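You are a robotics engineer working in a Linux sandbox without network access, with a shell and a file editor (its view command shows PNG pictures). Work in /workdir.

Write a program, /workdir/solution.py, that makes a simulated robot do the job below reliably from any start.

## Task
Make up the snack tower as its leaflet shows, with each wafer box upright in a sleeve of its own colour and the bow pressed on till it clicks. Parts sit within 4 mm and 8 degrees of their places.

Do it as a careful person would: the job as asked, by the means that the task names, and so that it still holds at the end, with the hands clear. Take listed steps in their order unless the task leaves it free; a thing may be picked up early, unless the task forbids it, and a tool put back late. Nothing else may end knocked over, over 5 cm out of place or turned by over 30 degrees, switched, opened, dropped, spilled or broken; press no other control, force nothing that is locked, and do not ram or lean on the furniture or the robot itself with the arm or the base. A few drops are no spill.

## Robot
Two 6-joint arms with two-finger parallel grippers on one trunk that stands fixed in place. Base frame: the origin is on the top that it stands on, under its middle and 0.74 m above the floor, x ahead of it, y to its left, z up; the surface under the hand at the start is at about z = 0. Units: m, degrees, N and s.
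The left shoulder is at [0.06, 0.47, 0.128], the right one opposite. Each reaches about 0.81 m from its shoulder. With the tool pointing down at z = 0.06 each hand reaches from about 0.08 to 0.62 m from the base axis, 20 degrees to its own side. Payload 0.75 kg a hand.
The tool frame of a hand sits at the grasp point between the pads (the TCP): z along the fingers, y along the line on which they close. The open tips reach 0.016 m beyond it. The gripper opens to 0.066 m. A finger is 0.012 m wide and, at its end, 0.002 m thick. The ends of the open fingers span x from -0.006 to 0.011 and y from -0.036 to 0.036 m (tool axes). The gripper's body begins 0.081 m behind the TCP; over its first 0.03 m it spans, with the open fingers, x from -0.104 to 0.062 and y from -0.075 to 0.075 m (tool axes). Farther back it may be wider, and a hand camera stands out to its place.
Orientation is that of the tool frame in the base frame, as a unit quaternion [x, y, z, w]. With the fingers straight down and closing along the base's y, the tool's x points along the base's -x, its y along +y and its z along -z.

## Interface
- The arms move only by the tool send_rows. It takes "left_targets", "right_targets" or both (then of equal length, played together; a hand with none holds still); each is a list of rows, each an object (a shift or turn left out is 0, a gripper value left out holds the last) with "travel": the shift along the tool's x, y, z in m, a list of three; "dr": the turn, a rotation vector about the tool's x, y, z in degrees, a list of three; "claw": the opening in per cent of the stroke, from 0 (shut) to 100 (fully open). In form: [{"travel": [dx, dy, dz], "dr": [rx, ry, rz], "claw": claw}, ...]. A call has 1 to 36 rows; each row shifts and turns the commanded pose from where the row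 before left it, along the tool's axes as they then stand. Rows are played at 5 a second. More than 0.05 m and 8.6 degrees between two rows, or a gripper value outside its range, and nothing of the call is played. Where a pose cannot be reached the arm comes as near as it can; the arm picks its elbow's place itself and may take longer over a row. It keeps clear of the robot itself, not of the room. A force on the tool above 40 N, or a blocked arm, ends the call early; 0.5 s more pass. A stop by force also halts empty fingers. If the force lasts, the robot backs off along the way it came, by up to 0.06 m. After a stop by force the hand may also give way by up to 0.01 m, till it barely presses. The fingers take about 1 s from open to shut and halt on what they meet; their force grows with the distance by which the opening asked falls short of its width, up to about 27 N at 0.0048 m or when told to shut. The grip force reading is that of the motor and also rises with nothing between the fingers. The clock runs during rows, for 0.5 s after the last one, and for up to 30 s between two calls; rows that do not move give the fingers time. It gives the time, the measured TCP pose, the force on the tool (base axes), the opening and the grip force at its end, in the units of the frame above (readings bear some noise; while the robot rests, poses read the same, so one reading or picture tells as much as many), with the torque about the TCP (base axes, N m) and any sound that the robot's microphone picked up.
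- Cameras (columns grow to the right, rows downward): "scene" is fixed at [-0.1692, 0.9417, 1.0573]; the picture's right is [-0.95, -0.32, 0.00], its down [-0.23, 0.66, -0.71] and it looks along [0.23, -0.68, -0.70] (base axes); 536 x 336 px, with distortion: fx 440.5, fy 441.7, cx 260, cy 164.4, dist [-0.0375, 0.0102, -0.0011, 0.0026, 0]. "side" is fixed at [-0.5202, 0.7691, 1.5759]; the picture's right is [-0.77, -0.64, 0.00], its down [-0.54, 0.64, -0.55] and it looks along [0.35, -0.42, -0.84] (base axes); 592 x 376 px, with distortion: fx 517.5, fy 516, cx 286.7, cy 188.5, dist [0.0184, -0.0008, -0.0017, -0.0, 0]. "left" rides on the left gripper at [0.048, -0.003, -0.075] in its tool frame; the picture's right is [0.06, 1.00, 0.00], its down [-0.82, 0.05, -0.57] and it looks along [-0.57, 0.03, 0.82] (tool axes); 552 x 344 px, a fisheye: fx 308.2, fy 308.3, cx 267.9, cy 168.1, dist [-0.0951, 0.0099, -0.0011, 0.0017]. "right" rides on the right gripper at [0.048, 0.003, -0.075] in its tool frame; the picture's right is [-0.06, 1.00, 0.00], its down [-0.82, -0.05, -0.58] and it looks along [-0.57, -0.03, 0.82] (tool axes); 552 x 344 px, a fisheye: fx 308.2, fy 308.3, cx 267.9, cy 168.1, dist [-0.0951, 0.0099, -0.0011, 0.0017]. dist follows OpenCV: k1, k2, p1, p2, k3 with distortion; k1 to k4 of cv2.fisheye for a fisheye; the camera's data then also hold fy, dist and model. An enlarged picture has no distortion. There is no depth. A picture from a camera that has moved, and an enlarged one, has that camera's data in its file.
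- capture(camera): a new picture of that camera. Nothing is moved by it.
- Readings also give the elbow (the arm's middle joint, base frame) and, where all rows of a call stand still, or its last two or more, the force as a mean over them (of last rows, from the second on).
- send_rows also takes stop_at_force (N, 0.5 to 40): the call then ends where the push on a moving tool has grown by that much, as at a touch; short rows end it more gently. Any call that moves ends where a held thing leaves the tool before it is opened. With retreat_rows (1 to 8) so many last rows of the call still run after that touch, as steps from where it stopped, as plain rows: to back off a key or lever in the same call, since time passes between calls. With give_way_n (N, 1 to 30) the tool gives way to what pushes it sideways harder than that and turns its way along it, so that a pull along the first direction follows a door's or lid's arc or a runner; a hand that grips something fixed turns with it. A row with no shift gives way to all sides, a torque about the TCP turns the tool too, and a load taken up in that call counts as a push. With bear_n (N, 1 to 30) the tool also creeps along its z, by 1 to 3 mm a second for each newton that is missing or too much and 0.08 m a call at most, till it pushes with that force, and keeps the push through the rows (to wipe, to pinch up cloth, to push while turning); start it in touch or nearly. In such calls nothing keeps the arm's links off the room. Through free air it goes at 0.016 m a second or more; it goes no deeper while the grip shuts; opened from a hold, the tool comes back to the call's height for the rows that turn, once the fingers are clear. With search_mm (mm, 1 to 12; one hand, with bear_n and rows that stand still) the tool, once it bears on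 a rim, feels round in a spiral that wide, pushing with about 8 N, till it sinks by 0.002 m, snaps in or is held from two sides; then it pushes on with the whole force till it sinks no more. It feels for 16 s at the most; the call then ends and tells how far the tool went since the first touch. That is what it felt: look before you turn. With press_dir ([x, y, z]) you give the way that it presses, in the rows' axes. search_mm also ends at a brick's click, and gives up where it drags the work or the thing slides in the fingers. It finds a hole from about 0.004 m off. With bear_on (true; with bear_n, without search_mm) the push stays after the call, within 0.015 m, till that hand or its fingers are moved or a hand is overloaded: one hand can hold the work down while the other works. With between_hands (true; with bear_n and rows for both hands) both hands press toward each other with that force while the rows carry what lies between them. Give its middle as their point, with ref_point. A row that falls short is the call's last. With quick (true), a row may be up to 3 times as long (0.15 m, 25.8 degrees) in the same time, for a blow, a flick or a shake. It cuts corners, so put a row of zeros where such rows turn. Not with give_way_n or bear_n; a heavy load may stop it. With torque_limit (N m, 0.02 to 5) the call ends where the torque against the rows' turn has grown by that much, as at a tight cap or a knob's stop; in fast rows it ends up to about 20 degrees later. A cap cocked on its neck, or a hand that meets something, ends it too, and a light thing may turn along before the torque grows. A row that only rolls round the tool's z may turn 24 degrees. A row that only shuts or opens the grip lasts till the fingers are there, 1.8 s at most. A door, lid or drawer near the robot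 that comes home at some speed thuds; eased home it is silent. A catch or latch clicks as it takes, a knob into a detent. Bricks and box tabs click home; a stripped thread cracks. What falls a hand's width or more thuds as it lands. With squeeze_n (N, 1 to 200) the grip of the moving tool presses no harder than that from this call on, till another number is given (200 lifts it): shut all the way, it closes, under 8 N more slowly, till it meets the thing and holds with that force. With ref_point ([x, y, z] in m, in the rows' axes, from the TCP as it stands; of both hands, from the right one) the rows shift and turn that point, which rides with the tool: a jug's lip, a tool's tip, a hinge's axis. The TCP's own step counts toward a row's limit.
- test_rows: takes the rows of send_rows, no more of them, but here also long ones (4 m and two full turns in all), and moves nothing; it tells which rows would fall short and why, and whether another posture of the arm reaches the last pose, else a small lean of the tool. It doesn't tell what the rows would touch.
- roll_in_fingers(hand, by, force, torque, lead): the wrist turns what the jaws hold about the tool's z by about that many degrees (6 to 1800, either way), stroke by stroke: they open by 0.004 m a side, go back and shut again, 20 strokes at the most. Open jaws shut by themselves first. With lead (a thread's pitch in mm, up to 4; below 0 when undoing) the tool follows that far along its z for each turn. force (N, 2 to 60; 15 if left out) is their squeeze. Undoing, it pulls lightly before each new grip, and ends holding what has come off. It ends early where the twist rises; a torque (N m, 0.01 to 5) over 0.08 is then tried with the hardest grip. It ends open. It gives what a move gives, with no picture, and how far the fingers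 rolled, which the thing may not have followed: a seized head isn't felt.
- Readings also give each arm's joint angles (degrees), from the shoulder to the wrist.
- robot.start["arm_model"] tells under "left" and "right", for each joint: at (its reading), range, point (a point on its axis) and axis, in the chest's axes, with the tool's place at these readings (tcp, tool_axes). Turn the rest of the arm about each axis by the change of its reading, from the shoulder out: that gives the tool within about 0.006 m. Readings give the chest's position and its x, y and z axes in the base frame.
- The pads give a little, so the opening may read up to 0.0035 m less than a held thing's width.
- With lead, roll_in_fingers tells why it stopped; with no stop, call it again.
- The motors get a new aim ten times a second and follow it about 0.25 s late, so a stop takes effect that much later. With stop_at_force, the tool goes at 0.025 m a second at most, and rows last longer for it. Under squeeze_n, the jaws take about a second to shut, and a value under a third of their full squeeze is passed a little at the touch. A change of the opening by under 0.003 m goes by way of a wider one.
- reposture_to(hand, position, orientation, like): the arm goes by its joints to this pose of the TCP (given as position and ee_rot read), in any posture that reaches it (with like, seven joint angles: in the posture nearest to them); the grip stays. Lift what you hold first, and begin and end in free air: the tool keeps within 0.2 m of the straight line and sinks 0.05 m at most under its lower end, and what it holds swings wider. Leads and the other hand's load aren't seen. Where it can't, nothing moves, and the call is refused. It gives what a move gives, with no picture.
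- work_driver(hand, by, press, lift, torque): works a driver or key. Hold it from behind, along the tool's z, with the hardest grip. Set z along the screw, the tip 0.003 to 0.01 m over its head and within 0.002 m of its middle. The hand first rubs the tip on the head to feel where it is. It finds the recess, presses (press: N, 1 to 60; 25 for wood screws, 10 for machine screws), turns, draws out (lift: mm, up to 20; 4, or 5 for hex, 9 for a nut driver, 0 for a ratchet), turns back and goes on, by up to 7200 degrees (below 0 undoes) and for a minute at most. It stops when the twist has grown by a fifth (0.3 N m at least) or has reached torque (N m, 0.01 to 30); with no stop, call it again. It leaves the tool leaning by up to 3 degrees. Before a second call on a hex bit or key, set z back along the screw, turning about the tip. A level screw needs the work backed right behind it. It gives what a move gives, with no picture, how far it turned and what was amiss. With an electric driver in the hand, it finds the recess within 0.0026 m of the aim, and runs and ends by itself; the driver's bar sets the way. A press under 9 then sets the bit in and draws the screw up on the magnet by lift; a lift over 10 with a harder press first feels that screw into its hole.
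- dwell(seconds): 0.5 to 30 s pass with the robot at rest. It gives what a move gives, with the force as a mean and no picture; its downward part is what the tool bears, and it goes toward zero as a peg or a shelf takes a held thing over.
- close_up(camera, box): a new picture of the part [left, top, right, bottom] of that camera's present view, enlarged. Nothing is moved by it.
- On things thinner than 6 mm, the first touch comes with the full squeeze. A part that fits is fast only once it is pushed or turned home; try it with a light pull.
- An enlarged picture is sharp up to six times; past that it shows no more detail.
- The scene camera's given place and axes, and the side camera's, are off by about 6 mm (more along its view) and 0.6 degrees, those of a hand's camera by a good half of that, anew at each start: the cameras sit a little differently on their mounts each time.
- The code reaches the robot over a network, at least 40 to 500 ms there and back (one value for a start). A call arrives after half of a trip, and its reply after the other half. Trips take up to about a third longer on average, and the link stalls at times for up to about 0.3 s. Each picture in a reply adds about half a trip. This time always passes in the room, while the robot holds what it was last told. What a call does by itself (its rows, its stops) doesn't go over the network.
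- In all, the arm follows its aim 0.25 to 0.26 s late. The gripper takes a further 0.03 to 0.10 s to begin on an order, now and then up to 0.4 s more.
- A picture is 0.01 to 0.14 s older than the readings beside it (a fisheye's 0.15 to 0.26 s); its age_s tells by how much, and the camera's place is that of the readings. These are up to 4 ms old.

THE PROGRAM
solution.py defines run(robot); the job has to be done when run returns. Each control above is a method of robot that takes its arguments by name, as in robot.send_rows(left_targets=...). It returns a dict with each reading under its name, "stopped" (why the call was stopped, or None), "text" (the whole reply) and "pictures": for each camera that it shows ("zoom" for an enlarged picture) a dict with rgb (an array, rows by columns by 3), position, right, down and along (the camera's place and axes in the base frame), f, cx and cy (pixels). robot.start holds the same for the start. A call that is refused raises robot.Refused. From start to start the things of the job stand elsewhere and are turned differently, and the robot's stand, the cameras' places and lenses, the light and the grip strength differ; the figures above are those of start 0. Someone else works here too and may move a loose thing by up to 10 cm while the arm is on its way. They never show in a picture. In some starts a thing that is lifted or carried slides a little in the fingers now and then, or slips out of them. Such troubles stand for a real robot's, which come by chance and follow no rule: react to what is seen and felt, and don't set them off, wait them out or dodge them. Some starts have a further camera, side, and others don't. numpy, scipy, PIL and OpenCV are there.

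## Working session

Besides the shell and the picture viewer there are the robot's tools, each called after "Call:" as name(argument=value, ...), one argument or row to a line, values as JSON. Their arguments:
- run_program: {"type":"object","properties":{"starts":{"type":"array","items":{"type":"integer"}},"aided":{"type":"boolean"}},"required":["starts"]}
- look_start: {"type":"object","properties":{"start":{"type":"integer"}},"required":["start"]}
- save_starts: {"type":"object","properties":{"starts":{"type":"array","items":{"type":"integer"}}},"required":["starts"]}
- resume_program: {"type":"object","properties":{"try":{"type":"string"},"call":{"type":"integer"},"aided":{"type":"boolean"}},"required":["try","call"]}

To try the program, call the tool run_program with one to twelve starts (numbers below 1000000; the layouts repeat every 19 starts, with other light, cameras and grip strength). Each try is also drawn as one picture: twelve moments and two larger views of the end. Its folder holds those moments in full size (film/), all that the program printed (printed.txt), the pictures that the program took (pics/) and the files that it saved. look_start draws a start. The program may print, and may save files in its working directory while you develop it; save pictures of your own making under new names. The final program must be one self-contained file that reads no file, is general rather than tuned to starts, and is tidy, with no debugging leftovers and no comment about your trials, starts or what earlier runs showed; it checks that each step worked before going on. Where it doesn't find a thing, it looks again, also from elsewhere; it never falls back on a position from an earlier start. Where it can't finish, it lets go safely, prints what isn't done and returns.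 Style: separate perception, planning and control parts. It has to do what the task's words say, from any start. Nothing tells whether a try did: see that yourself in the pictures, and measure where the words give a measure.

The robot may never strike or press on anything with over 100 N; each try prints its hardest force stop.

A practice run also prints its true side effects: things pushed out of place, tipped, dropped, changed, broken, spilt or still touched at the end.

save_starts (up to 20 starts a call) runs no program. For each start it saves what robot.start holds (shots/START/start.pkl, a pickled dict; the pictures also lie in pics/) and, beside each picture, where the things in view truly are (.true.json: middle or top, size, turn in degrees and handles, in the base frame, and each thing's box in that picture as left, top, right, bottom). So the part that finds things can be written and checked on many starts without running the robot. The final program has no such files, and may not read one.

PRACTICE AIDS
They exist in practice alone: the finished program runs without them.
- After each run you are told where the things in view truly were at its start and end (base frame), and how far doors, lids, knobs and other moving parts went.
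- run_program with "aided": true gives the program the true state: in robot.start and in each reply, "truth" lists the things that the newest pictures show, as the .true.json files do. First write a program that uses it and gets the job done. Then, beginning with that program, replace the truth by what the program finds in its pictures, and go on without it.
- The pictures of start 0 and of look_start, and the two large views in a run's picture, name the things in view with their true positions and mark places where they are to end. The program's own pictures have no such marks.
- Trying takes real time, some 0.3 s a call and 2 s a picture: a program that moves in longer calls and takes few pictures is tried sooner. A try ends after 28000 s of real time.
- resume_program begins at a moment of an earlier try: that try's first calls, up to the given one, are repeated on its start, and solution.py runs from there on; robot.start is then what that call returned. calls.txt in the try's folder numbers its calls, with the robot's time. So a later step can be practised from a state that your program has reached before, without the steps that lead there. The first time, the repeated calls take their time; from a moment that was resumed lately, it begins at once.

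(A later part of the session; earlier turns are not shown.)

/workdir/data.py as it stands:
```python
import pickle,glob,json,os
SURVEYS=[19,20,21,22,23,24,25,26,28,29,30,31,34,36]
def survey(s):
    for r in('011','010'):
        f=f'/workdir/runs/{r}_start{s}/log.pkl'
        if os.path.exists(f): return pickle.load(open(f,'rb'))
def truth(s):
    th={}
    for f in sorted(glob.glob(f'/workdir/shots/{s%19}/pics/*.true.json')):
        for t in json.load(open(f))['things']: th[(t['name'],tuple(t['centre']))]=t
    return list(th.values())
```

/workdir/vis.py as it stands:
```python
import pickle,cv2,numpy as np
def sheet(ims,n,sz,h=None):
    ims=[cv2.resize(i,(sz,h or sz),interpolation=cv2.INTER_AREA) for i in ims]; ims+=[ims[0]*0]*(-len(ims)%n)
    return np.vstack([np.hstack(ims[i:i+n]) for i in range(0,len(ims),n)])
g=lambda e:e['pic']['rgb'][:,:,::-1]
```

```bash
cd /workdir; cat src/i_world.py; cat exp/main.py; cat dev.py; cat build.sh
```

```text
# ======================================================================
# Perception: what is known of the tower and the table
# ======================================================================

HOVER = 0.006
LOW_THINGS = block(ANY, (1.0, 1.3), 0, 0.14, (0.3, 0))
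FAR_THINGS = block(ANY, (0.4, 0.7), 0, 0.28, (0.7, 0))


@dataclass(eq=False)
class Seat:
    """A part's place on its host; it is entered straight down over the depth."""

    shape: Shape
    host: Thing
    local: np.ndarray
    depth: float
    filled: bool = False

    @property
    def pose(self):
        return self.host.pose @ self.local

    @property
    def rises(self):
        return 0.002, self.depth + HOVER

    def miss(self, T):
        """How far a part at T is from sitting here, in metres and radians; it cannot truly be too deep."""
        local = inverse(self.pose) @ T
        turn = abs(wrapped(heading(local[:, 0]), self.shape.period)) if self.shape.period else 0.0
        return norm([*local[:2, 3], max(local[2, 3], -0.4 * local[2, 3])]), max(turn, np.arccos(min(1, local[2, 2])))


def seat_in(socket, shape, host):
    return Seat(shape, host, socket.frame @ pose(UP * (shape.top - socket.half[2])), 2 * socket.half[2])


class World:
    """The tower with its seats in the leaflet's order, the loose parts and the things around them."""

    def __init__(self):
        self.base, self.tier = Thing(BASE, np.eye(4)), Thing(TIER, np.eye(4))
        self.steps = [
            [seat_in(sleeve, GREEN_BOX if sleeve.colour == GREEN else ORANGE_BOX, self.base) for sleeve in SLEEVES],
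            [Seat(TIER, self.base, pose(UP * POST_TOP), PEG.top - POST_TOP)],
            [Seat(BOW, self.tier, pose(UP * KNOB_TOP), PIN_TOP - KNOB_TOP)],
            [seat_in(ring, TUBE, self.tier) for ring in RINGS],
        ]
        self.seats, self.tier_seat = sum(self.steps, []), self.steps[1][0]
        self.loose, self.board, self.leaflet, self.ground = [], None, None, None

    @property
    def open_seats(self):
        """The empty seats of the first step that is not finished."""
        return next(filter(None, ([seat for seat in step if not seat.filled] for step in self.steps)), [])

    @property
    def placed(self):
        return {seat: self.tier if seat is self.tier_seat else Thing(seat.shape, seat.pose)
                for seat in self.seats if seat.filled}

    @property
    def tower(self):
        return [self.base, Thing(PEG, self.base.pose), *self.placed.values()]

    @property
    def things(self):
        return [*self.tower, *filter(None, (self.board, self.leaflet)), *self.loose] if self.board else []

    @property
    def tower_top(self):
        return max(solid.corners[:, 2].max() for solid in solids_of(self.tower))

    @property
    def unsure(self):
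        """The space that things may take up while it is not known where they are."""
        tower = [cylinder(ANY, 0.3, 0, self.tower_top, self.base.pose[:2, 3])] if self.board else []
        return [LOW_THINGS] + tower + [FAR_THINGS] * (self.leaflet is None)

    def missing(self, shape):
        """How many parts of this shape are neither on the tower nor known to lie about."""
        return (sum(seat.shape is shape and not seat.filled for seat in self.seats)
                - sum(thing.shape is shape for thing in self.loose))

    def grounded(self, thing):
        """A standing thing, set level on the board or the table if it seems to be near that."""
        ground = BOARD_TOP * (PLANK.distance(apply(inverse(self.board.pose), thing.pose[:3, 3]) * [1, 1, 0]) < 0.001)
        T = thing.shape.resting(levelled(thing.pose)[:3, :3], thing.pose[:2, 3], ground)
        return replace(thing, pose=T) if thing.pose[2, 2] > 0.998 and abs(T[2, 3] - thing.pose[2, 3]) < 0.006 else thing

    def shift_tower(self, host, T):
        """Takes a new pose of the base or the tier, and moves the other one along."""
        change = T @ np.linalg.inv(host.pose)
        self.base.pose, self.tier.pose = change @ self.base.pose, change @ self.tier.pose

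    def sight_host(self, host, view, hidden_by=()):
        """The pose of the base or the tier as this view shows it, or None."""
        others = solids_of(thing for thing in self.tower if thing is not host) + list(hidden_by)
        fit = fit_edges(shape_edges(host.shape, others), host.pose, [view], doubt(0.004, 2, 0.002, 0.5),
                        (12, 8, 5, 3, 2), levelled(host.pose))
        return fit.pose if fit.quality > (0.36 if fit.samples > 60 else 0.5) and fit.samples > 24 else None

    def follow_host(self, host, view, hidden_by):
        """Moves the tower to where this view shows it, and tells whether it does."""
        seen = self.sight_host(host, view, hidden_by)
        if seen is not None:
            self.shift_tower(host, seen)
        return seen is not None

    def find_tower(self, views):
        """Finds the tower as built so far, which may have been moved."""
        solids = [solid.moved(inverse(self.base.pose)) for thing in self.tower if thing.shape is not PEG
                  for solid in thing.solids]
        whole = Shape("tower", solids, [solid for solid in solids if solid.colour not in (GOLD, WOOD)])
        x, y, yaw = *self.base.pose[:2, 3], heading(self.base.pose[:, 0])
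        views, near = nearest_views(views, self.base.middle), np.arange(-0.12, 0.121, 0.015)

        def fit_from(T):
            return fit_edges(shape_edges(whole), T, views, doubt(0.005, 4, 0.0003, 0.1), (10, 6, 3, 2))

        fit = fit_from(pose([x, y, BOARD_TOP], rot_z(yaw)))
        poses = level_poses(x + near, y + near, BOARD_TOP, yaw + np.radians([-40, -20, 0, 20, 40]))
        poses = ranked(whole, poses, views) if fit.quality < 0.3 else []
        for _ in range(4):
            if fit.quality < 0.3:
                start = climb(whole, poses[0], views, doubt(0.008, 8, 0, 0))[0]
                fit = max(fit, fit_from(start), key=lambda fit: fit.quality)
                poses = poses[np.linalg.norm(poses[:, :3, 3] - poses[0, :3, 3], axis=1) > 0.03]
        if fit.quality < 0.2:
            raise Trouble("the tower does not show")
        self.shift_tower(self.base, fit.pose)

    def review_tower(self, views):
        """Finds the tower, and empties the seats whose parts do not show; the bow is fast once it has clicked."""
        self.find_tower(views)
        for seat, thing in self.placed.items():
            others = [other for other in self.tower if norm(other.pose - thing.pose) > 1e-9]
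            seat.filled = seat.shape is BOW or open_match(thing, nearest_views(views, thing.middle), others) > -0.4

    def take_stock(self, views):
        """Brings all that is known up to date with views of the whole table."""
        self.review_tower(views)
        for view in views:
            view.explain(solids_of(self.tower))
        self.board, leaflet = Thing(BOARD, find_board(views, self.base).pose), find_leaflet(views)
        self.leaflet = Thing(LEAFLET, leaflet.pose) if leaflet.quality > 0.35 else self.leaflet
        kept = [confirm(thing, nearest_views(views, thing.middle), self.things, 0.0007) for thing in self.loose]
        self.loose = [self.grounded(thing) for thing in kept if thing]
        for view in views:
            view.explain(solids_of(self.loose))
        for seat in self.open_seats:
            showing = nearest_views(views, seat.pose[:3, 3])
            thing = self.missing(seat.shape) and confirm(Thing(seat.shape, seat.pose), showing, self.things, 0.005)
            if thing:
                if seat.shape is BOW or not self.accept(seat, thing.pose):
                    self.loose.append(thing)
                for view in views:
                    view.explain(thing.solids)
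        for shape in GRIPS:
            self.loose += map(self.grounded, find_parts(shape, self.missing(shape), views, self.things))
        self.ground = level_ground(views, self.board, [thing for thing in self.loose if not thing.lying])

    def accept(self, seat, T):
        """Counts a seat as filled if a part at T sits in it."""
        distance, angle = seat.miss(T)
        seat.filled = distance < 0.005 and angle < 8 * DEG
        if seat.filled and seat is self.tier_seat:
            self.tier.pose = T
        return seat.filled

    def leads(self, views):
        """Places where the colour of a missing part shows."""
        places = [seed for shape in GRIPS if self.missing(shape) for seed in seeds(shape.colour, views)[:4]]
        return np.reshape(places, (-1, 3))

import sys, pickle, time, traceback, io, os, builtins
MM=np.r_[[1e3]*3,[1/DEG]*3]
SHAPES={s.name:s for s in(BASE,PEG,TIER,BOW,TUBE,GREEN_BOX,ORANGE_BOX,BOARD,LEAFLET)}
class Recorder:
    def __init__(self, robot):
        self.robot=robot; self.start=robot.start; self.Refused=robot.Refused; self.calls=[]; self.f=open('log.txt','w',buffering=1); self.truth=robot.start.get('truth'); self.n0=0; self.store=open('calls.pkl','wb'); pickle.dump(self.start,self.store); self.t=0
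    def note(self,*a): builtins.print('#%d t%.0f c%.0f'%(self.n0,self.t,time.process_time()),*a,file=self.f)
    def __getattr__(self,name):
        def call(**k):
            try: r=getattr(self.robot,name)(**k)
            except self.robot.Refused as e: self.note('REFUSED',name,e); raise
            self.n0+=1; pickle.dump((self.n0,name,k,r),self.store); self.store.flush(); self.t=r.get('time_s',self.t); self.last=r
            if r.get('truth'): self.truth=r['truth']
            if r.get('stopped'): self.note('STOP',name,r['stopped'])
            for line in r.get('text','').split('\n'):
                if line.startswith('heard'): self.note('SOUND',line[:200])
            return r
        return call
def dump_state(job,name):
    class P(pickle.Pickler):
        def persistent_id(s,o):
            if isinstance(o,Shape) and SHAPES.get(o.name) is o: return ('shape',o.name)
            if isinstance(o,Recorder): return ('robot',)
            if isinstance(o,View): return ('view',{k:(v if k not in('lab','shares','evidence','glare') else None) for k,v in vars(o).items() if k!='picture'},{k:v for k,v in o.picture.items() if k!='rgb'})
            if isinstance(o,type) and globals().get(o.__name__) is o and o.__name__ in('Job','World','Thing','Seat','Arm','HandEye','Load'): return ('class',o.__name__)
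    P(open(name,'wb')).dump(job)
def load_state(name,R):
    class U(pickle.Unpickler):
        def persistent_load(s,p):
            if p[0]=='view': v=View.__new__(View); vars(v).update(p[1]); v.picture=p[2]; return v
            return SHAPES[p[1]] if p[0]=='shape' else R if p[0]=='robot' else globals()[p[1]]
    job=U(open(name,'rb')).load()
    for a in job.arms.values(): vars(a).setdefault('sounds',set())
    return job
def f1(v): return '['+' '.join('%.1f'%x for x in v)+']'
def instrument(R):
    G=globals(); G['print']=lambda *a:R.note('PRINT',*a,'' if sys.exc_info()[0] in(None,Trouble,Hindrance) else traceback.format_exc())
    def wrap(owner,name,after,before=None):
        f=owner[name] if owner is G else getattr(owner,name)
        def g(*a,**k):
            if before: before(*a,**k)
            r=f(*a,**k)
            msg=after(r,*a,**k) if after else None
            if msg: R.note(name,msg)
            return r
        owner.__setitem__(name,g) if owner is G else setattr(owner,name,g)
    def nearest(p):
        if not R.truth: return ''
        t=min(R.truth,key=lambda t:norm(t['centre']-p)); return 'TRUE %s %s y%s t%s'%(t['name'],f1(np.array(t['centre'])*1e3),t.get('yaw'),t.get('tilt'))
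    desc=lambda t:'%s%s%s'%(t.shape.name[:2],f1(t.middle*1e3),'L' if t.lying else '')
    wrap(World,'take_stock',lambda r,w,v:'base %s %.1f; '%(f1(w.base.pose[:3,3]*1e3),heading(w.base.pose[:,0])/DEG)+' '.join(map(desc,w.loose))+' missing %s filled %s'%([w.missing(s) for s in GRIPS],''.join('01'[int(s.filled)] for s in w.seats)))
    om=G['open_match']; oms=[]
    def om2(*a): oms.append(om(*a)); return oms[-1]
    G['open_match']=om2
    wrap(World,'review_tower',lambda r,w,v:'%s %s'%(q(),' '.join('%.2f'%x for x in oms)),lambda *a:oms.clear())
    wrap(G,'calibrate',lambda r,h,s:[f1(x.offsets/DEG) for x in h.values()])
    wrap(G,'find_held',lambda r,s,slip,v,*a,**k:'q%.2f n%d %s from %s'%(r.quality,r.samples,f1(step_between(np.eye(4),r.pose)*MM),f1(step_between(np.eye(4),slip)*MM)))
    wrap(G,'print_balance',lambda r,*a:'%.2f'%r)
    fe=G['fit_edges']; last=[None]
    def fe2(*a,**k): last[0]=fe(*a,**k); return last[0]
    G['fit_edges']=fe2; q=lambda:'q%.2f n%d'%(last[0].quality,last[0].samples)
    rf=G['refit']; fits=[]
    def rf2(*a,**k): fits.append(rf(*a,**k)); return fits[-1]
    G['refit']=rf2
    def conf(r,t,v,*a,**k):
        f=max(fits,key=lambda f:f.quality)
        return None if len(v)>4 and (r is not None or t.middle[2]>.06) else '%s %s q%.2f n%d %s'%(desc(t),r is not None,f.quality,f.samples,f1(step_between(t.pose,f.pose)*MM))
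    wrap(G,'confirm',conf,lambda *a,**k:fits.clear())
    wrap(World,'sight_host',lambda r,w,h,*a:'%s %s'%(q(),f1(step_between(levelled(h.pose),last[0].pose)*MM)+' FAILED'*(r is None)))
    wrap(Arm,'settle',lambda r,a,goal,tip=(0,0,0),*x,**k:norm((apply(a.tool,tip)-apply(goal,tip))[:2])>.0021 and f1((apply(a.tool,tip)-apply(goal,tip))*1e3))
    st=[None]
    wrap(Arm,'lower',lambda r,a,goal,*x,**k:'left %.1f drift %s F%s'%(r*1e3,f1(step_between(st[0],a.tool)[:2]*1e3),f1(R.last[a.side+'_ft_force'])),lambda a,*x,**k:st.__setitem__(0,a.tool))
    wrap(Arm,'set_fingers',lambda r,a,o,**k:o==0 and '%.1f -> %.1f F%.1f'%(o*1e3,a.opening*1e3,R.last[a.side+'_grasp_force']))
    wrap(Job,'check_seated',lambda r,j,a,s,g:'%s miss %s %s'%(q(),f1(step_between(s.pose,last[0].pose)[:3]*1e3),nearest(Thing(s.shape,s.pose).middle)))
    wrap(Job,'next_move',lambda r,j,s:'==== %s %s w%.0f lean%.0f cost%.1f -> %s %s'%(r[0].side,desc(r[0].thing),r[0].grip.width*1e3,np.arctan2(r[0].grip.tool[2,0],-r[0].grip.tool[2,2])/DEG,r[0].cost,f1(r[0].goal[:3,3]*1e3),'seat' if r[1] else 'ground'),lambda j,s:dump_state(j,'state_%d.pkl'%R.n0))
def run(robot):
    R=Recorder(robot); instrument(R)
    try:
        if RESUME:
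            job=load_state('/workdir/runs/%s/state_%d.pkl'%RESUME,R); R.n0=RESUME[1]
        else:
            job=Job(R)
        if STEPS: job.world.steps=[job.world.steps[i] for i in STEPS]
        job.look_due=not RESUME; job.checked=False
        for T in (job.world.base.pose,job.world.tier.pose): u,_,vt=np.linalg.svd(T[:3,:3]); T[:3,:3]=u@vt
        job.work(); job.leave(); R.note('END',''.join('01'[int(s.filled)] for s in job.world.seats))
    except Exception: R.note(traceback.format_exc())
import glob,pickle,time,sys
for f in sorted(glob.glob('/workdir/src/[a-y]_*.py')): exec(compile(open(f).read(),f,'exec'))
from data import *
from vis import sheet
np.set_printoptions(linewidth=200,suppress=True,precision=2)
def rpose(r,h): return pose(r[h+'_position'],Rotation.from_quat(r[h+'_ee_rot']).as_matrix())
def draw(view,srcs,sc=1.5,im=None,col=(255,255,0)):
    if im is None: im=cv2.resize(np.ascontiguousarray(view.picture['rgb'][:,:,::-1]),None,fx=sc,fy=sc,interpolation=cv2.INTER_CUBIC)
    for e,T in srcs:
        P,D,_=e(view,T)
        if not len(P): continue
        k=view.seen[view.index(view.project(P))]; P=P[k];D=D[k]
        for a,b in zip(view.project(P-D*9e-4),view.project(P+D*9e-4)): cv2.line(im,tuple((((a+.5)*sc-.5)*16).astype(int)),tuple((((b+.5)*sc-.5)*16).astype(int)),col,1,cv2.LINE_AA,4)
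    return im
MM=np.r_[[1e3]*3,[1/DEG]*3]
import devlib
NOM={h:pose([.048,-.003*SIDES[h],-.074],rot_exp(np.radians(r))) for h,r in (('left',[-28.09,-26.41,83.65]),('right',[-26.85,-28.51,90.21]))}
def survey_shots(s):
    log,mv=survey(s); out={}
    for h in SIDES:
        qs=[m[3] for m in mv if m[0]==h][-8:-1]
        out[h]=[(e['pic'],joints_for(h,devlib.fk(h,q))) for e,q in zip([e for e in log if e['cam']==h],qs)]
    return out
def refine_dims(build,g,items,names,rounds=5,span=3,fixed=()):
    """items: [view,pose]; build(g)->Shape"""
    g=np.array(g,float)
    for it in range(rounds):
        S=build(g); n=len(g); A=np.diag([1e12 if k in fixed else 1/.003**2 for k in names]); b=np.zeros(n); Q=[]
        Sd=[build(g+1e-7*v) for v in np.eye(n)]
        for item in items:
            v=item[0]; f=fit_edges(shape_edges(S),item[1],[v],doubt(.01,3),(span*2,span)); item[1]=T=f.pose; Q.append(f.quality)
            allp=lambda S:joined([s.edges(v.eye) for s in S.at(T)])[0]
            P0=allp(S); P,D,C=shape_edges(S)(v,T); idx=np.array([np.abs(P0-p).sum(1).argmin() for p in P]); sh=v.seen[v.index(v.project(P))]
            off,st,jac,_=trace_edges(v,P,D,C,T[:3,3],span); vt=st*np.exp(-.5*(off/(span/2))**2); k=vt.argmax(1); r=off[np.arange(len(k)),k]; w=vt.max(1)
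            cols=[]
            for s in Sd:
                P1=allp(s); cols.append((((P1-P0)/1e-7)[idx][sh]*jac[:,:3]).sum(1) if len(P1)==len(P0) else 0*r)
            J=np.c_[np.array(cols).T,jac]; H=J.T@(J*w[:,None]); gg=J.T@(w*r); H[n:,n:]+=np.diag(1/doubt(.01,3)**2); K=H[:n,n:]@np.linalg.inv(H[n:,n:]); A+=H[:n,:n]-K@H[n:,:n]; b+=gg[:n]-K@gg[n:]
        g=g+np.linalg.solve(A,b); print(' '.join('%s %.2f'%(k,x*1e3) for k,x in zip(names,g)),'q %.3f'%np.mean(Q))
    return g
def survey_views(s):
    cal=pickle.load(open('/workdir/cal.pkl','rb')); hands={h:HandEye(h,NOM[h]) for h in SIDES}
    for h in SIDES: vars(hands[h]).update(cal[s][0][h])
    return [hands[h].view(Shot(p,q,.066)) for h,v in survey_shots(s).items() for p,q in v],cal[s][1]
def mosaic(views,T,xs,ys):
    P=apply(T,grid(xs,ys,[0])); ims=[]
    for v in views:
        u=v.project(P).astype(np.float32); im=cv2.remap(v.picture['rgb'].astype(np.float32),u[:,0].reshape(len(xs),-1),u[:,1].reshape(len(xs),-1),cv2.INTER_LINEAR)
        im[~v.seen[v.index(u)].reshape(len(xs),-1)]=np.nan; ims.append(im)
    return np.nan_to_num(np.nanmedian(ims,0)).astype(np.uint8)[:,:,::-1].copy()
def calls(run):
    f=open(f'/workdir/runs/{run}/calls.pkl','rb'); out={0:('start',{},pickle.load(f))}
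    while True:
        try: n,name,k,r=pickle.load(f); out[n]=(name,k,r)
        except Exception: return out
exec(open('/workdir/exp/main.py').read().split('def instrument')[0])
def state(run,n): return load_state(f'/workdir/runs/{run}/state_{n}.pkl',None)
def view_at(C,n,job):
    name,k,r=C[n]; arm=job.arms[k['camera']]; m=n
    while arm.side+'_position' not in C[m][2]: m-=1
    arm.take(C[m][2]); return arm.eye.view(Shot(r['pictures'][arm.side],arm.read,arm.opening))
def views_in(C,a,b,job): return [view_at(C,n,job) for n in range(a,b+1) if n in C and C[n][0]=='capture']
def show(ims,n=2,w=552,h=344): cv2.imwrite('/workdir/v/m.png',sheet(ims,n,w,h))
def last_state(run,n):
    return state(run,max(k for k in (int(f.split('_')[-1][:-4]) for f in glob.glob(f'/workdir/runs/{run}/state_*.pkl')) if k<=n))
def pics(run,ns,n=3,w=552,h=344):
    C=calls(run); show([C[k][2]['pictures'][C[k][1]['camera']]['rgb'][:,:,::-1] for k in ns],n,w,h)
#!/bin/bash
# usage: build.sh [STEPS] [RESUME]  -> solution.py (dev harness)
cd /workdir; cat src/[a-y]_*.py exp/main.py > solution.py; echo "STEPS=${1:-0}; RESUME=${2:-None}" >> solution.py; python3 -m py_compile solution.py && wc -l solution.py
```

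```bash
cd /workdir; cat src/j_job.py
```

```text
# ======================================================================
# Control: the steps of the job
# ======================================================================

# Poses from which the left camera first looks over its half of the table: x, y, z, yaw and tilt. The right mirrors them.
FIRST_LOOKS = [(0.22, 0.17, 0.28, -75, 5), (0.14, 0.14, 0.3, 150, 15), (0.38, 0.14, 0.3, 60, 15), (0.08, 0.2, 0.3, 30, 15),
               (0.08, 0.26, 0.3, 0, 30), (0.14, 0.38, 0.3, -90, 0), (0.44, 0.38, 0.3, -90, 15), (0.44, 0.38, 0.3, 150, 30)]
# Views of the tower base for calibration: elevation, azimuth off the shoulder's direction, and roll.
CALIBRATION = [(70, 0, 80), (62, -55, 0), (55, 0, 0), (62, 55, 0), (70, 0, -80), (76, 0, -150)]
SQUEEZE = {GREEN_BOX: 12, ORANGE_BOX: 12, TUBE: 12, TIER: 20, BOW: 15}
# Sideways shifts for the successive tries at a seat.
TRIES = 0.0012 * np.array([(0, 0, 0)] * 4 + [(1, 0, 0), (-1, 0, 0), (0, 1, 0), (0, -1, 0)] + [(0, 0, 0)] * 2)
# How many troubles in a row end the job, and how much costlier a grip counts after one.
PATIENCE, DISTRUST = 5, 0.6
JUST_GRIPPED = np.r_[0.003, 0.0007, 0.003, np.radians([0.7, 1.5, 0.7])]
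CARRIED = np.r_[0.002, 0.0002, 0.004, np.radians([0.2, 1, 0.2])]


class Load:
    """A part in the fingers: its shape in the tool's axes as planned, and how it has shifted from there."""

    def __init__(self, move, tool):
        self.kind, self.origin, self.planned = move.thing.shape, move.start, move.grip
        self.shape = self.kind.moved(inverse(move.grip.tool))
        step = step_between(np.eye(4), inverse(tool) @ move.start @ move.grip.tool)
        self.slip = nudged(np.eye(4), step * [1, 0, 1, 0, 1, 0])

    @property
    def grip(self):
        return replace(self.planned, tool=self.planned.tool @ inverse(self.slip))

    @property
    def points(self):
        return apply(self.slip, np.concatenate([self.shape.corners, self.shape.points]))

    @property
    def foot(self):
        return apply(inverse(self.grip.tool), UP * self.kind.bottom)

    def thing(self, tool):
        return Thing(self.kind, tool @ inverse(self.grip.tool))


def holds(arm, grip):
    return -0.006 < arm.opening - grip.width < 0.004


class Job:
    def __init__(self, robot):
        self.world = World()
        sounds = set()
        self.arms = {side: Arm(robot, side, sounds) for side in SIDES}
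        self.parked, self.random = set(), np.random.default_rng(0)
        self.look_due, self.checked = True, False
        self.unsure, self.leads = self.world.unsure, np.empty((0, 3))

    # ---- Moving about

    def other(self, arm):
        return next(other for other in self.arms.values() if other is not arm)

    def room(self, arm):
        other = self.other(arm)
        carried = other.load.thing(other.tool).solids if other.load else []
        return Room(solids_of(self.world.things) + self.unsure + other.solids + carried)

    def gets_to(self, arm, goal):
        """Takes the arm to a tool pose if there is a free way; a hand that is down among things first rises."""
        room, load = self.room(arm), arm.load.points if arm.load else None
        self.parked.discard(arm.side)
        if room.clearance(arm.side, arm.joints, arm.opening, load) < -0.002 and arm.tool[2, 3] < 0.24:
            arm.rise(0.04)
        path = route(arm.side, arm.joints, goal, room, arm.opening, load)
        if path:
            arm.follow(path)
        return bool(path)

    def go(self, arm, goal):
        if not self.gets_to(arm, goal):
            raise Trouble(f"the {arm.side} arm finds no free way")

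    def park(self, arm):
        if arm.side not in self.parked:
            self.go(arm, resting_place(arm.side))
            self.parked.add(arm.side)

    def clear_hands(self):
        """Sets down what is still held, and brings both hands open to their resting places."""
        for arm in sorted(self.arms.values(), key=lambda arm: arm.load is not None):
            if arm.load and holds(arm, arm.load.grip):
                self.set_aside(arm)
            arm.load = None
            self.park(arm)
            arm.synchronise(arm.read)
            arm.set_fingers(STROKE)

    def shots_from(self, arm, poses):
        """A shot from each of the poses that the arm can get to."""
        shots = []
        for T in poses:
            q = joints_for(arm.side, T)
            if within_limits(q) and self.room(arm).clearance(arm.side, q, arm.opening) > 0.015 and self.gets_to(arm, T):
                shots.append(arm.shoot())
        return shots

    def views_of(self, arm, groups, distances, elevations):
        """Moves the arm's camera round some groups of points, and yields a view from each of up to four places."""
        arm.set_fingers(STROKE)
        eyes = []
        for _ in range(4):
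            poses = viewpoints(arm.eye, arm.joints, groups, self.room(arm), distances, elevations, eyes)
            if not any(self.gets_to(arm, T) for T in itertools.islice(poses, 0, 30, 3)):
                raise Trouble(f"the {arm.side} camera finds no place to look from")
            eyes.append(apply(arm.tool, arm.eye.mount[:3, 3]))
            yield arm.look()

    # ---- Looking over the table

    def look_over_table(self):
        """Finds the tower and the loose parts; where some are missing, it looks once more from other places."""
        self.clear_hands()
        self.unsure = self.world.unsure
        try:
            views = self.survey() if self.world.board else self.first_survey()
            self.world.take_stock(views)
            self.leads = self.world.leads(views)
            if any(map(self.world.missing, GRIPS)):
                views = views[::2] + self.survey()
                self.world.take_stock(views)
                self.leads = self.world.leads(views)
        finally:
            self.unsure = [] if self.world.board else self.world.unsure

    def first_survey(self):
        """Calibrates both arms on the tower base, and gives views of the whole table."""
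        near, wide = {}, {}
        for side, arm in self.arms.items():
            mirror, wander = SIDES[side], self.random.normal(size=5) * [0.01, 0.01, 0, 4, 2]
            first, *rest = [pose([x, y * mirror, z], pointing_down(yaw * mirror * DEG, tilt * DEG))
                            for x, y, z, yaw, tilt in FIRST_LOOKS + wander]
            self.go(arm, first)
            near[side] = [arm.shoot()]
            arm.eye.gains = white_balance([near[side][0].picture])
            target = search_base(arm.eye.view(near[side][0]))[:3, 3] + UP * 0.03
            facing = heading(target - shoulder(side))
            near[side] += self.shots_from(arm, [
                sighting_pose(arm.eye.mount, target, 0.29, elevation, facing + azimuth * mirror, roll * mirror)
                for elevation, azimuth, roll in np.radians(CALIBRATION)])
            wide[side] = self.shots_from(arm, rest)
            self.park(arm)
        base = calibrate({side: arm.eye for side, arm in self.arms.items()}, near)
        views = [arm.eye.view(shot) for side, arm in self.arms.items() for shot in near[side][::2] + wide[side]]
        self.world.base.pose = peg_turn(base, nearest_views(views, base[:3, 3] + UP * POST_TOP))
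        return views

    def survey(self):
        """Views that cover the table anew, above all the tower and the places where parts are or may be."""
        table = grid(np.arange(-0.1, 0.61, 0.04), np.arange(-0.52, 0.53, 0.04), [0.02])
        marked = np.array([*self.leads, *(thing.middle for thing in self.world.tower + self.world.loose)])
        points, need = np.concatenate([table, marked]), np.r_[np.ones(len(table)), np.full(len(marked), 12.0)]
        need[len(table):len(table) + len(self.leads)] = 60
        views = []
        for side, arm in self.arms.items():
            own = need * np.where(points[:, 1] * SIDES[side] > -0.1, 1, 0.1)
            views.append(arm.look())
            for _ in range(8):
                T, shown = outlook(arm.eye, arm.joints, points, own, self.room(arm), self.random)
                views += map(arm.eye.view, self.shots_from(arm, [] if T is None else [T]))
                own, need = own * (1 - 0.6 * shown), need * (1 - 0.4 * shown)
            self.park(arm)
        return views

    def inspect(self, thing):
        """Looks at a lying part from close by, for its exact pose and for which end is up."""
        arm = min(self.arms.values(), key=lambda arm: norm(thing.middle - shoulder(arm.side)))
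        self.park(self.other(arm))
        top = apply(thing.pose, thing.shape.points)
        views, balance = [], 0.0
        for view in self.views_of(arm, [top[top[:, 2] > thing.middle[2]] + UP * 0.012], (0.17, 0.21, 0.25), (50, 65)):
            views.append(view)
            if len(views) > 1:
                seen = confirm(thing, views, self.world.things)
                if seen is None:
                    raise Trouble(f"the {thing.shape.name} does not show where it was")
                thing.pose, balance = seen.pose, 1.0 if thing.shape is BOW else print_balance(seen, views)
                if abs(balance) > 0.25:
                    break
        thing.pose, thing.inspected = thing.pose @ pose(R=rot_x(np.pi * (balance < 0))), True

    # ---- Taking and putting down

    def reach_for(self, arm, move):
        """Checks from above that the thing is still there, and brings the fingers to it. False if it needs a new plan."""
        thing, grip = move.thing, move.grip
        self.park(self.other(arm))
        self.go(arm, raised(arm.side, move.start @ grip.tool, (move.start @ grip.tool)[2, 3] + 0.05))
        arm.set_fingers(grip.opening)
        seen = confirm(replace(thing, pose=move.start), [arm.look()], [t for t in self.world.things if t is not thing])
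        if seen is None:
            raise Trouble(f"the {thing.shape.name} does not show where it was")
        change, thing.pose, move.start = step_between(move.start, seen.pose), seen.pose, seen.pose
        if norm(change[:3]) > 0.01 or norm(change[3:]) > 15 * DEG:
            return False
        goal = seen.pose @ grip.tool
        arm.settle(shifted(goal, UP * 0.028), PAD, 0.002)
        if arm.lower(goal[2, 3], 0.012) > 0.006:
            arm.rise(0.04)
            raise Hindrance(f"the fingers were held up above the {thing.shape.name}")
        arm.settle(goal, PAD, 0.0015, tries=2)
        return True

    def push(self, arm, move):
        shift = (move.goal - move.start)[:3, 3] * [1, 1, 0]
        arm.follow(straight(arm.side, arm.tool, shifted(arm.tool, shift + 0.01 * unit(shift)), 0.005), free=False)
        arm.rise(0.045)
        move.thing.pose, move.thing.inspected = move.goal, False

    def take(self, arm, move):
        thing, grip = move.thing, move.grip
        arm.set_fingers(0, squeeze_n=SQUEEZE[thing.shape])
        if not holds(arm, grip):
            self.let_go(arm, grip)
            raise Trouble(f"the fingers did not close on the {thing.shape.name}")
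        self.world.loose.remove(thing)
        arm.load = Load(move, arm.tool)
        arm.rise(0.03)
        self.gauge(arm, arm.look(), JUST_GRIPPED)

    def let_go(self, arm, grip):
        arm.load = None
        arm.set_fingers(max(grip.release, arm.opening + 0.008))
        arm.rise(0.045)

    def gauge(self, arm, view, spread=CARRIED):
        """Measures with the arm's own camera how the part sits in its fingers."""
        load, inward = arm.load, inverse(view.tool)
        if not holds(arm, load.grip):
            raise Trouble(f"the {load.kind.name} slipped out of the fingers")
        around_it = [solid.moved(inward) for solid in solids_of(self.world.things)]
        fit = find_held(load.shape, load.slip, [view.moved(inward)], around_it, spread)
        if fit.quality < 0.25:
            raise Trouble(f"the {load.kind.name} does not show in the fingers")
        load.slip = fit.pose

    def put_down(self, arm, place, careful=True):
        """Sets the held part on the ground at a pose."""
        load = arm.load
        self.go(arm, shifted(place @ load.grip.tool, UP * 0.025))
        if careful:
            self.gauge(arm, arm.look())
        tool = place @ load.grip.tool
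        arm.settle(shifted(tool, UP * 0.012), tolerance=0.002)
        arm.lower(tool[2, 3], 0.004, beyond=0.002 if careful else 0.008)
        self.let_go(arm, load.grip)
        self.world.loose.append(Thing(load.kind, place, inspected=True))

    def set_aside(self, arm):
        """Puts a part that could not be fitted back where it was, or down on a free spot."""
        load, world = arm.load, self.world
        place = plan_setting_down(arm.side, load.thing(arm.tool), load.grip, load.origin, world.things, world.ground)
        self.put_down(arm, load.origin if place is None else place, careful=False)

    # ---- Fitting a part to the tower

    def sight(self, arm, seat):
        """Measures the held part and its host: with the arm's own camera where that shows both."""
        view = arm.look()
        held = arm.load.thing(arm.tool)
        seen = seat.shape not in (TIER, BOW) and self.world.follow_host(seat.host, view, held.solids)
        self.gauge(arm, view)
        if not seen:
            self.sight_from_side(arm, seat)

    def sight_from_side(self, arm, seat):
        """Measures the held part against its host with the other arm's camera, from two sides."""
        load, host, views, inward = arm.load, seat.host, [], inverse(arm.tool)
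        held, foot = load.thing(arm.tool), load.foot
        points = apply(held.pose, held.shape.corners)
        groups = [points[points[:, 2] < points[:, 2].min() + 0.026], apply(host.pose, host.shape.points[::2])]
        for view in self.views_of(self.other(arm), groups, (0.17, 0.21, 0.25, 0.29), (18, 28, 38)):
            seen = self.world.sight_host(host, view, held.solids + arm.solids)
            if seen is not None:
                views.append(view.moved(inward @ host.pose @ inverse(seen)))
            if len(views) == 2:
                break
        around_it = [solid.moved(inward) for solid in solids_of(self.world.tower)]
        fit = find_held(load.shape, load.slip, views, around_it, doubt(0.003, 2))
        if fit.quality < 0.3:
            raise Trouble(f"the {host.shape.name} and the {load.kind.name} do not show from the side")
        load.slip = fit.pose
        miss = load.foot - foot
        load.slip = shifted(load.slip, -miss)
        self.world.shift_tower(host, shifted(host.pose, -arm.tool[:3, :3] @ miss))

    def insert(self, arm, seat, local):
        """Lowers the held part into its seat; a part that is held up is lifted, measured again and tried anew."""
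        load, height = arm.load, seat.depth + HOVER

        def seating():
            return seat.host.pose @ local @ load.grip.tool

        if seat.shape not in (TIER, BOW):
            self.go(arm, raised(arm.side, seating(), self.world.tower_top + 0.015 + load.foot[2]))
            self.sight(arm, seat)
        self.go(arm, shifted(seating(), UP * (height + 0.004)))
        for shift in TRIES:
            self.sight(arm, seat)
            tool, before = shifted(seating(), shift), arm.tool
            arm.settle(shifted(tool, UP * height), load.foot)
            if norm((apply(before, load.foot) - apply(tool, load.foot))[:2]) > 0.007:
                continue
            left = arm.lower(tool[2, 3], 0.004, beyond=0.002)
            if seat.shape is BOW:
                if arm.clicked or (left < 0.0075 and self.press(arm, tool[2, 3])):
                    return
            elif left < 0.006:
                self.gauge(arm, arm.look())
                if arm.tool[2, 3] - seating()[2, 3] < 0.006:
                    return
            arm.rise(seating()[2, 3] + height + 0.002 - arm.tool[2, 3])
        raise Trouble(f"the {seat.shape.name} does not go into its place")

    def press(self, arm, height):
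        """Presses the held part down ever harder, and tells whether it clicked."""
        arm.lower(height, 0.003, beyond=0.018, lag=0.018)
        arm.relax()
        return arm.clicked

    def check_seated(self, arm, seat, local):
        view, world = arm.look(), self.world
        if seat.shape is not TIER:
            world.follow_host(seat.host, view, seat.shape.at(seat.pose))
        fit = fit_edges(shape_edges(seat.shape, solids_of(world.tower)), seat.host.pose @ local, [view], doubt(0.003, 3))
        if fit.quality < 0.3 or not world.accept(seat, fit.pose):
            raise Trouble(f"the {seat.shape.name} does not sit in its place")

    def fit(self, arm, move, seat):
        local = inverse(seat.host.pose) @ move.goal
        self.insert(arm, seat, local)
        seat.filled = seat.shape is BOW
        self.let_go(arm, move.grip)
        self.park(self.other(arm))
        if not seat.filled:
            self.check_seated(arm, seat, local)

    def carry_out(self, move, seat):
        arm = self.arms[move.side]
        if not self.reach_for(arm, move):
            return
        if not move.grip.width:
            self.push(arm, move)
            return
        self.take(arm, move)
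        if seat:
            self.fit(arm, move, seat)
        else:
            self.put_down(arm, move.goal)

    # ---- Deciding what to do next

    def next_move(self, seats):
        """The next move toward filling these seats, and the seat if that move ends in one."""
        world = self.world
        parts = [thing for thing in world.loose if any(seat.shape is thing.shape for seat in seats)]
        places = {shape: [seat.pose for seat in seats if seat.shape is shape] for shape in GRIPS}
        rises = seats[0].rises
        for least in (0.0, -0.003):
            moves = [plan_fitting([thing], places[thing.shape], rises, world.things, least) for thing in parts]
            if any(moves):
                move = min(filter(None, moves), key=lambda move: move.cost)
                return move, min(seats, key=lambda seat: norm((seat.pose - move.goal)[:3, 3]))
            for thing in parts:
                if thing.lying and not thing.inspected:
                    self.inspect(thing)
                move = plan_standing(thing, places[thing.shape], rises, world.things, world.ground, least)
                if thing.lying and not move:
                    move = (plan_laying(thing, world.things, world.ground, least)
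                            or plan_pushing(thing, world.things, world.ground, least))
                if move:
                    return move, None
        raise Trouble(f"no way is found to bring a {seats[0].shape.name} to its place")

    def check_tower(self):
        """Looks at the finished tower from both sides."""
        groups, views = [np.concatenate([apply(thing.pose, thing.shape.corners[::4]) for thing in self.world.tower])], []
        for arm in self.arms.values():
            views += itertools.islice(self.views_of(arm, groups, (0.3, 0.35), (35, 50)), 2)
            self.park(arm)
        self.world.review_tower(views)

    def step(self):
        """Does the next thing: a look over the table if that is due, else a move, else the last check."""
        if self.look_due:
            self.look_over_table()
            self.look_due = False
        elif self.world.open_seats:
            move, seat = self.next_move(self.world.open_seats)
            try:
                self.carry_out(move, seat)
            except Trouble:
                move.grip.cost += DISTRUST
                raise
        else:
            self.clear_hands()
            self.checked = True
            self.check_tower()
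            if self.world.open_seats:
                raise Trouble(f"a {self.world.open_seats[0].shape.name} has left its place")

    def work(self):
        """Works through the leaflet's steps, and looks over the table anew when one goes wrong."""
        troubles, steps, most = 0, 0, 0
        while troubles < PATIENCE and steps < 6 * PATIENCE and (self.world.open_seats or not self.checked):
            try:
                self.step()
            except (Trouble, ValueError) as trouble:
                print(f"Trying again: {trouble}.")
                troubles, self.look_due = troubles + 1, troubles > 1 or not isinstance(trouble, Hindrance)
            steps += 1
            if len(self.world.placed) > most:
                troubles, steps, most = 0, 0, len(self.world.placed)

    def leave(self):
        """Ends with empty hands; one that finds no way lets its part down where it is, and rises."""
        with suppress(Trouble):
            return self.clear_hands()
        for arm in self.arms.values():
            with suppress(Trouble):
                if arm.load:
                    arm.lower(arm.tool[2, 3] - apply(arm.tool, arm.load.points)[:, 2].min(), 0.004)
                    self.let_go(arm, arm.load.grip)
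                arm.rise(max(0.0, 0.3 - arm.tool[2, 3]))


def run(robot):
    job = Job(robot)
    job.work()
    job.leave()
    left_over = [seat.shape.name for seat in job.world.seats if not seat.filled]
    print("Not in place: " + ", ".join(left_over) + "." if left_over else "The tower is made up.")
```

```bash
cd /workdir; grep -E "PRINT|STOP|SOUND|take_stock|next_move|REFUSED|END|Traceback" runs/020_start49/log.txt | cut -c1-330
```

```text
#66 t154 c36 take_stock base [218.3 -17.3 8.4] -116.8; gr[500.9 282.5 47.5] gr[176.0 360.0 17.9]L gr[191.8 426.0 4.3]L or[428.3 61.1 56.5] or[88.6 170.3 47.5] or[369.0 273.8 56.5] tu[153.4 -369.6 38.0] tu[312.8 -378.8 38.0] tu[226.9 -374.4 38.0] tu[83.0 -268.0 38.0] up[369.1 -258.9 45.5] bo[283.8 211.7 32.0] missing [0, 0, 0, 0,
#66 t154 c37 next_move ==== left or[88.6 170.3 47.5] w44 lean0 cost0.8 -> [160.8 11.8 63.9] seat
#93 t221 c39 next_move ==== left or[369.0 273.8 56.5] w44 lean0 cost0.8 -> [273.1 16.9 64.2] seat
#128 t269 c42 next_move ==== left gr[500.9 282.5 47.5] w16 lean-4 cost0.9 -> [163.7 -52.9 64.5] seat
#155 t309 c45 next_move ==== left or[428.3 61.1 56.5] w44 lean-14 cost2.1 -> [222.0 -80.2 64.8] seat
#201 t374 c54 next_move ==== left gr[176.1 360.4 16.7]L w44 lean90 cost3.1 -> [67.6 274.0 8.0] ground
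#225 t420 c62 next_move ==== left gr[67.6 274.0 8.0]L w44 lean-55 cost4.5 -> [67.6 274.0 47.5] ground
#245 t462 c65 next_move ==== left gr[67.6 274.0 47.5] w16 lean4 cost0.9 -> [215.5 49.1 64.9] seat
#274 t505 c79 PRINT Trying again: no way is found to bring a green box to its place. 
#315 t612 c103 take_stock base [218.2 -17.9 9.4] -116.9; gr[191.6 426.7 3.4]L tu[156.1 -371.0 38.0] tu[311.7 -379.2 38.0] tu[229.0 -374.2 38.0] tu[82.8 -269.7 38.0] up[368.4 -259.4 45.5] bo[284.3 212.3 32.0] missing [0, 0, 0, 0, 0] filled 101111000000
#315 t612 c105 PRINT Trying again: no way is found to bring a green box to its place. 
#355 t717 c129 take_stock base [219.4 -17.9 9.6] -116.5; gr[193.4 425.8 3.9]L tu[153.9 -369.7 38.0] tu[312.2 -378.3 38.0] tu[226.8 -373.9 38.0] tu[81.9 -268.4 38.0] up[368.7 -258.2 45.5] bo[284.8 211.7 32.0] missing [0, 0, 0, 0, 0] filled 101111000000
#355 t717 c131 PRINT Trying again: no way is found to bring a green box to its place. 
#395 t816 c157 take_stock base [219.5 -18.5 9.7] -116.6; gr[193.3 426.8 6.3]L tu[156.2 -370.3 38.0] tu[313.1 -378.5 38.0] tu[228.5 -375.0 38.0] tu[83.2 -268.7 38.0] up[369.1 -258.7 45.5] bo[285.2 212.0 32.0] missing [0, 0, 0, 0, 0] filled 101111000000
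#395 t816 c172 PRINT Trying again: no way is found to bring a green box to its place. 
#436 t935 c198 take_stock base [219.0 -18.9 9.5] -117.1; gr[192.7 425.7 6.0]L tu[155.0 -370.6 38.0] tu[311.1 -378.6 38.0] tu[226.7 -374.3 38.0] tu[82.9 -270.1 38.0] up[367.2 -258.9 45.5] bo[285.4 211.8 32.0] missing [0, 0, 0, 0, 0] filled 101111000000
#436 t935 c216 PRINT Trying again: no way is found to bring a green box to its place. 
#440 t969 c216 END 101111000000
```

```bash
cd /workdir; grep -E "PRINT|STOP|SOUND|take_stock|next_move|REFUSED|END|Traceback" runs/020_start39/log.txt | cut -c1-330
```

```text
#70 t175 c42 take_stock base [276.1 -35.8 7.8] -90.7; gr[74.4 107.7 7.2]L gr[424.8 -21.5 56.5] gr[80.5 257.7 6.3]L or[91.7 207.1 21.7]L tu[111.2 -315.8 38.0] tu[68.2 -163.9 38.0] tu[281.6 103.9 47.0] tu[427.9 -72.4 47.0] up[391.0 -346.1 45.5] bo[377.3 148.7 32.0] missing [0, 2, 0, 0, 0] filled 000000000000
#107 t294 c71 take_stock base [275.7 -35.8 9.5] -90.2; gr[74.3 106.4 9.7]L gr[424.3 -22.3 56.5] gr[79.8 257.9 7.0]L or[91.4 207.0 23.1]L tu[111.1 -316.9 38.0] tu[68.1 -161.6 38.0] tu[282.0 103.7 47.0] tu[425.9 -72.1 47.0] up[391.6 -346.4 45.5] bo[377.4 148.3 32.0] missing [0, 2, 0, 0, 0] filled 000000000000
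#107 t294 c71 next_move ==== right gr[424.3 -22.3 56.5] w16 lean11 cost1.2 -> [243.8 20.2 64.9] seat
#149 t400 c82 next_move ==== left gr[74.1 106.6 8.5]L w44 lean-65 cost4.3 -> [112.0 56.0 47.3] ground
#170 t439 c84 next_move ==== right gr[112.0 56.0 47.3] w44 lean0 cost0.8 -> [340.7 -36.2 65.2] seat
#235 t561 c98 next_move ==== left or[89.9 206.5 22.8]L w16 lean45 cost2.5 -> [43.1 156.7 47.3] ground
#257 t602 c100 next_move ==== left or[43.1 156.7 47.3] w16 lean-4 cost0.9 -> [209.9 -35.6 64.3] seat
#287 t652 c105 next_move ==== left gr[80.0 255.9 9.1]L w44 lean-55 cost4.1 -> [33.2 166.8 47.3] ground
#298 t678 c107 STOP send_rows stopped in row 9 (left hand): the held thing left the tool; the commanded pose is now the measured one
#298 t678 c107 PRINT Trying again: the left arm stopped: stopped in row 9 (left hand): the held thing left the tool; the commanded pose is now the measured one. 
#339 t768 c141 take_stock base [276.3 -34.2 8.4] -90.0; tu[111.6 -317.2 38.0] tu[68.2 -161.7 38.0] tu[281.0 103.2 47.0] tu[427.5 -72.1 47.0] up[391.4 -347.2 45.5] bo[376.4 150.7 32.0] gr[14.6 261.8 8.5]L missing [0, 2, 0, 0, 0] filled 010110000000
#375 t886 c180 take_stock base [275.5 -34.8 8.9] -90.2; tu[110.3 -316.8 38.0] tu[67.2 -162.1 38.0] tu[281.7 103.3 47.0] tu[427.1 -71.5 47.0] up[392.0 -346.3 45.5] bo[376.3 150.5 32.0] gr[14.4 260.0 6.9]L missing [0, 2, 0, 0, 0] filled 010110000000
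#380 t924 c185 next_move ==== left gr[13.5 261.9 9.6]L w44 lean45 cost3.9 -> [33.4 206.9 47.5] ground
#403 t967 c187 next_move ==== left gr[33.4 206.9 47.5] w16 lean11 cost1.6 -> [242.9 -90.0 64.7] seat
#455 t1047 c193 PRINT Trying again: no way is found to bring a orange box to its place. 
#497 t1158 c228 take_stock base [275.8 -34.2 8.9] -90.7; tu[110.9 -316.4 38.0] tu[67.9 -162.3 38.0] tu[279.3 102.6 47.0] tu[427.5 -71.9 47.0] up[391.1 -347.6 45.5] bo[376.2 149.5 32.0] missing [0, 2, 0, 0, 0] filled 010111000000
#533 t1275 c265 take_stock base [275.3 -35.0 8.8] -90.6; tu[111.1 -316.1 38.0] tu[68.0 -162.9 38.0] tu[279.9 103.8 47.0] tu[426.0 -71.1 47.0] up[391.0 -346.4 45.5] bo[377.0 148.9 32.0] missing [0, 2, 0, 0, 0] filled 010111000000
#533 t1275 c265 PRINT Trying again: no way is found to bring a orange box to its place. 
#573 t1392 c298 take_stock base [274.6 -34.8 9.2] -90.7; tu[110.8 -316.0 38.0] tu[68.0 -162.7 38.0] tu[278.7 103.9 47.0] tu[425.4 -71.3 47.0] up[390.5 -345.8 45.5] bo[375.3 150.1 32.0] or[544.5 288.4 2.0]L missing [0, 1, 0, 0, 0] filled 010111000000
#609 t1503 c330 take_stock base [275.8 -34.8 9.6] -90.8; tu[111.6 -315.6 38.0] tu[68.3 -162.4 38.0] tu[281.3 105.0 47.0] tu[426.2 -70.8 47.0] up[390.7 -346.0 45.5] bo[376.1 150.4 32.0] missing [0, 2, 0, 0, 0] filled 010111000000
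#609 t1503 c331 PRINT Trying again: no way is found to bring a orange box to its place. 
#649 t1614 c355 take_stock base [276.0 -35.7 9.4] -90.7; tu[111.6 -317.2 38.0] tu[67.8 -163.0 38.0] tu[281.5 103.2 47.0] tu[426.8 -72.5 47.0] up[390.9 -346.8 45.5] bo[376.8 148.6 32.0] missing [0, 2, 0, 0, 0] filled 010111000000
#685 t1723 c385 take_stock base [275.9 -35.6 9.4] -90.6; tu[110.9 -315.0 38.0] tu[67.8 -161.8 38.0] tu[281.0 103.6 47.0] tu[426.8 -72.6 47.0] up[391.2 -347.0 45.5] bo[377.6 148.4 32.0] missing [0, 2, 0, 0, 0] filled 010111000000
#685 t1723 c385 PRINT Trying again: no way is found to bring a orange box to its place. 
#725 t1858 c415 take_stock base [275.4 -35.1 9.3] -90.5; tu[110.7 -316.2 38.0] tu[67.4 -162.7 38.0] tu[280.1 104.2 47.0] tu[426.9 -72.0 47.0] up[390.3 -346.2 45.5] bo[376.9 148.6 32.0] missing [0, 2, 0, 0, 0] filled 010111000000
#761 t1958 c444 take_stock base [275.1 -35.9 8.9] -90.3; tu[110.4 -316.5 38.0] tu[67.9 -162.3 38.0] tu[280.8 102.6 47.0] tu[426.4 -71.1 47.0] up[390.5 -345.8 45.5] bo[376.9 147.3 32.0] missing [0, 2, 0, 0, 0] filled 010111000000
#761 t1958 c444 PRINT Trying again: no way is found to bring a orange box to its place. 
#765 t1982 c445 END 010111000000
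```

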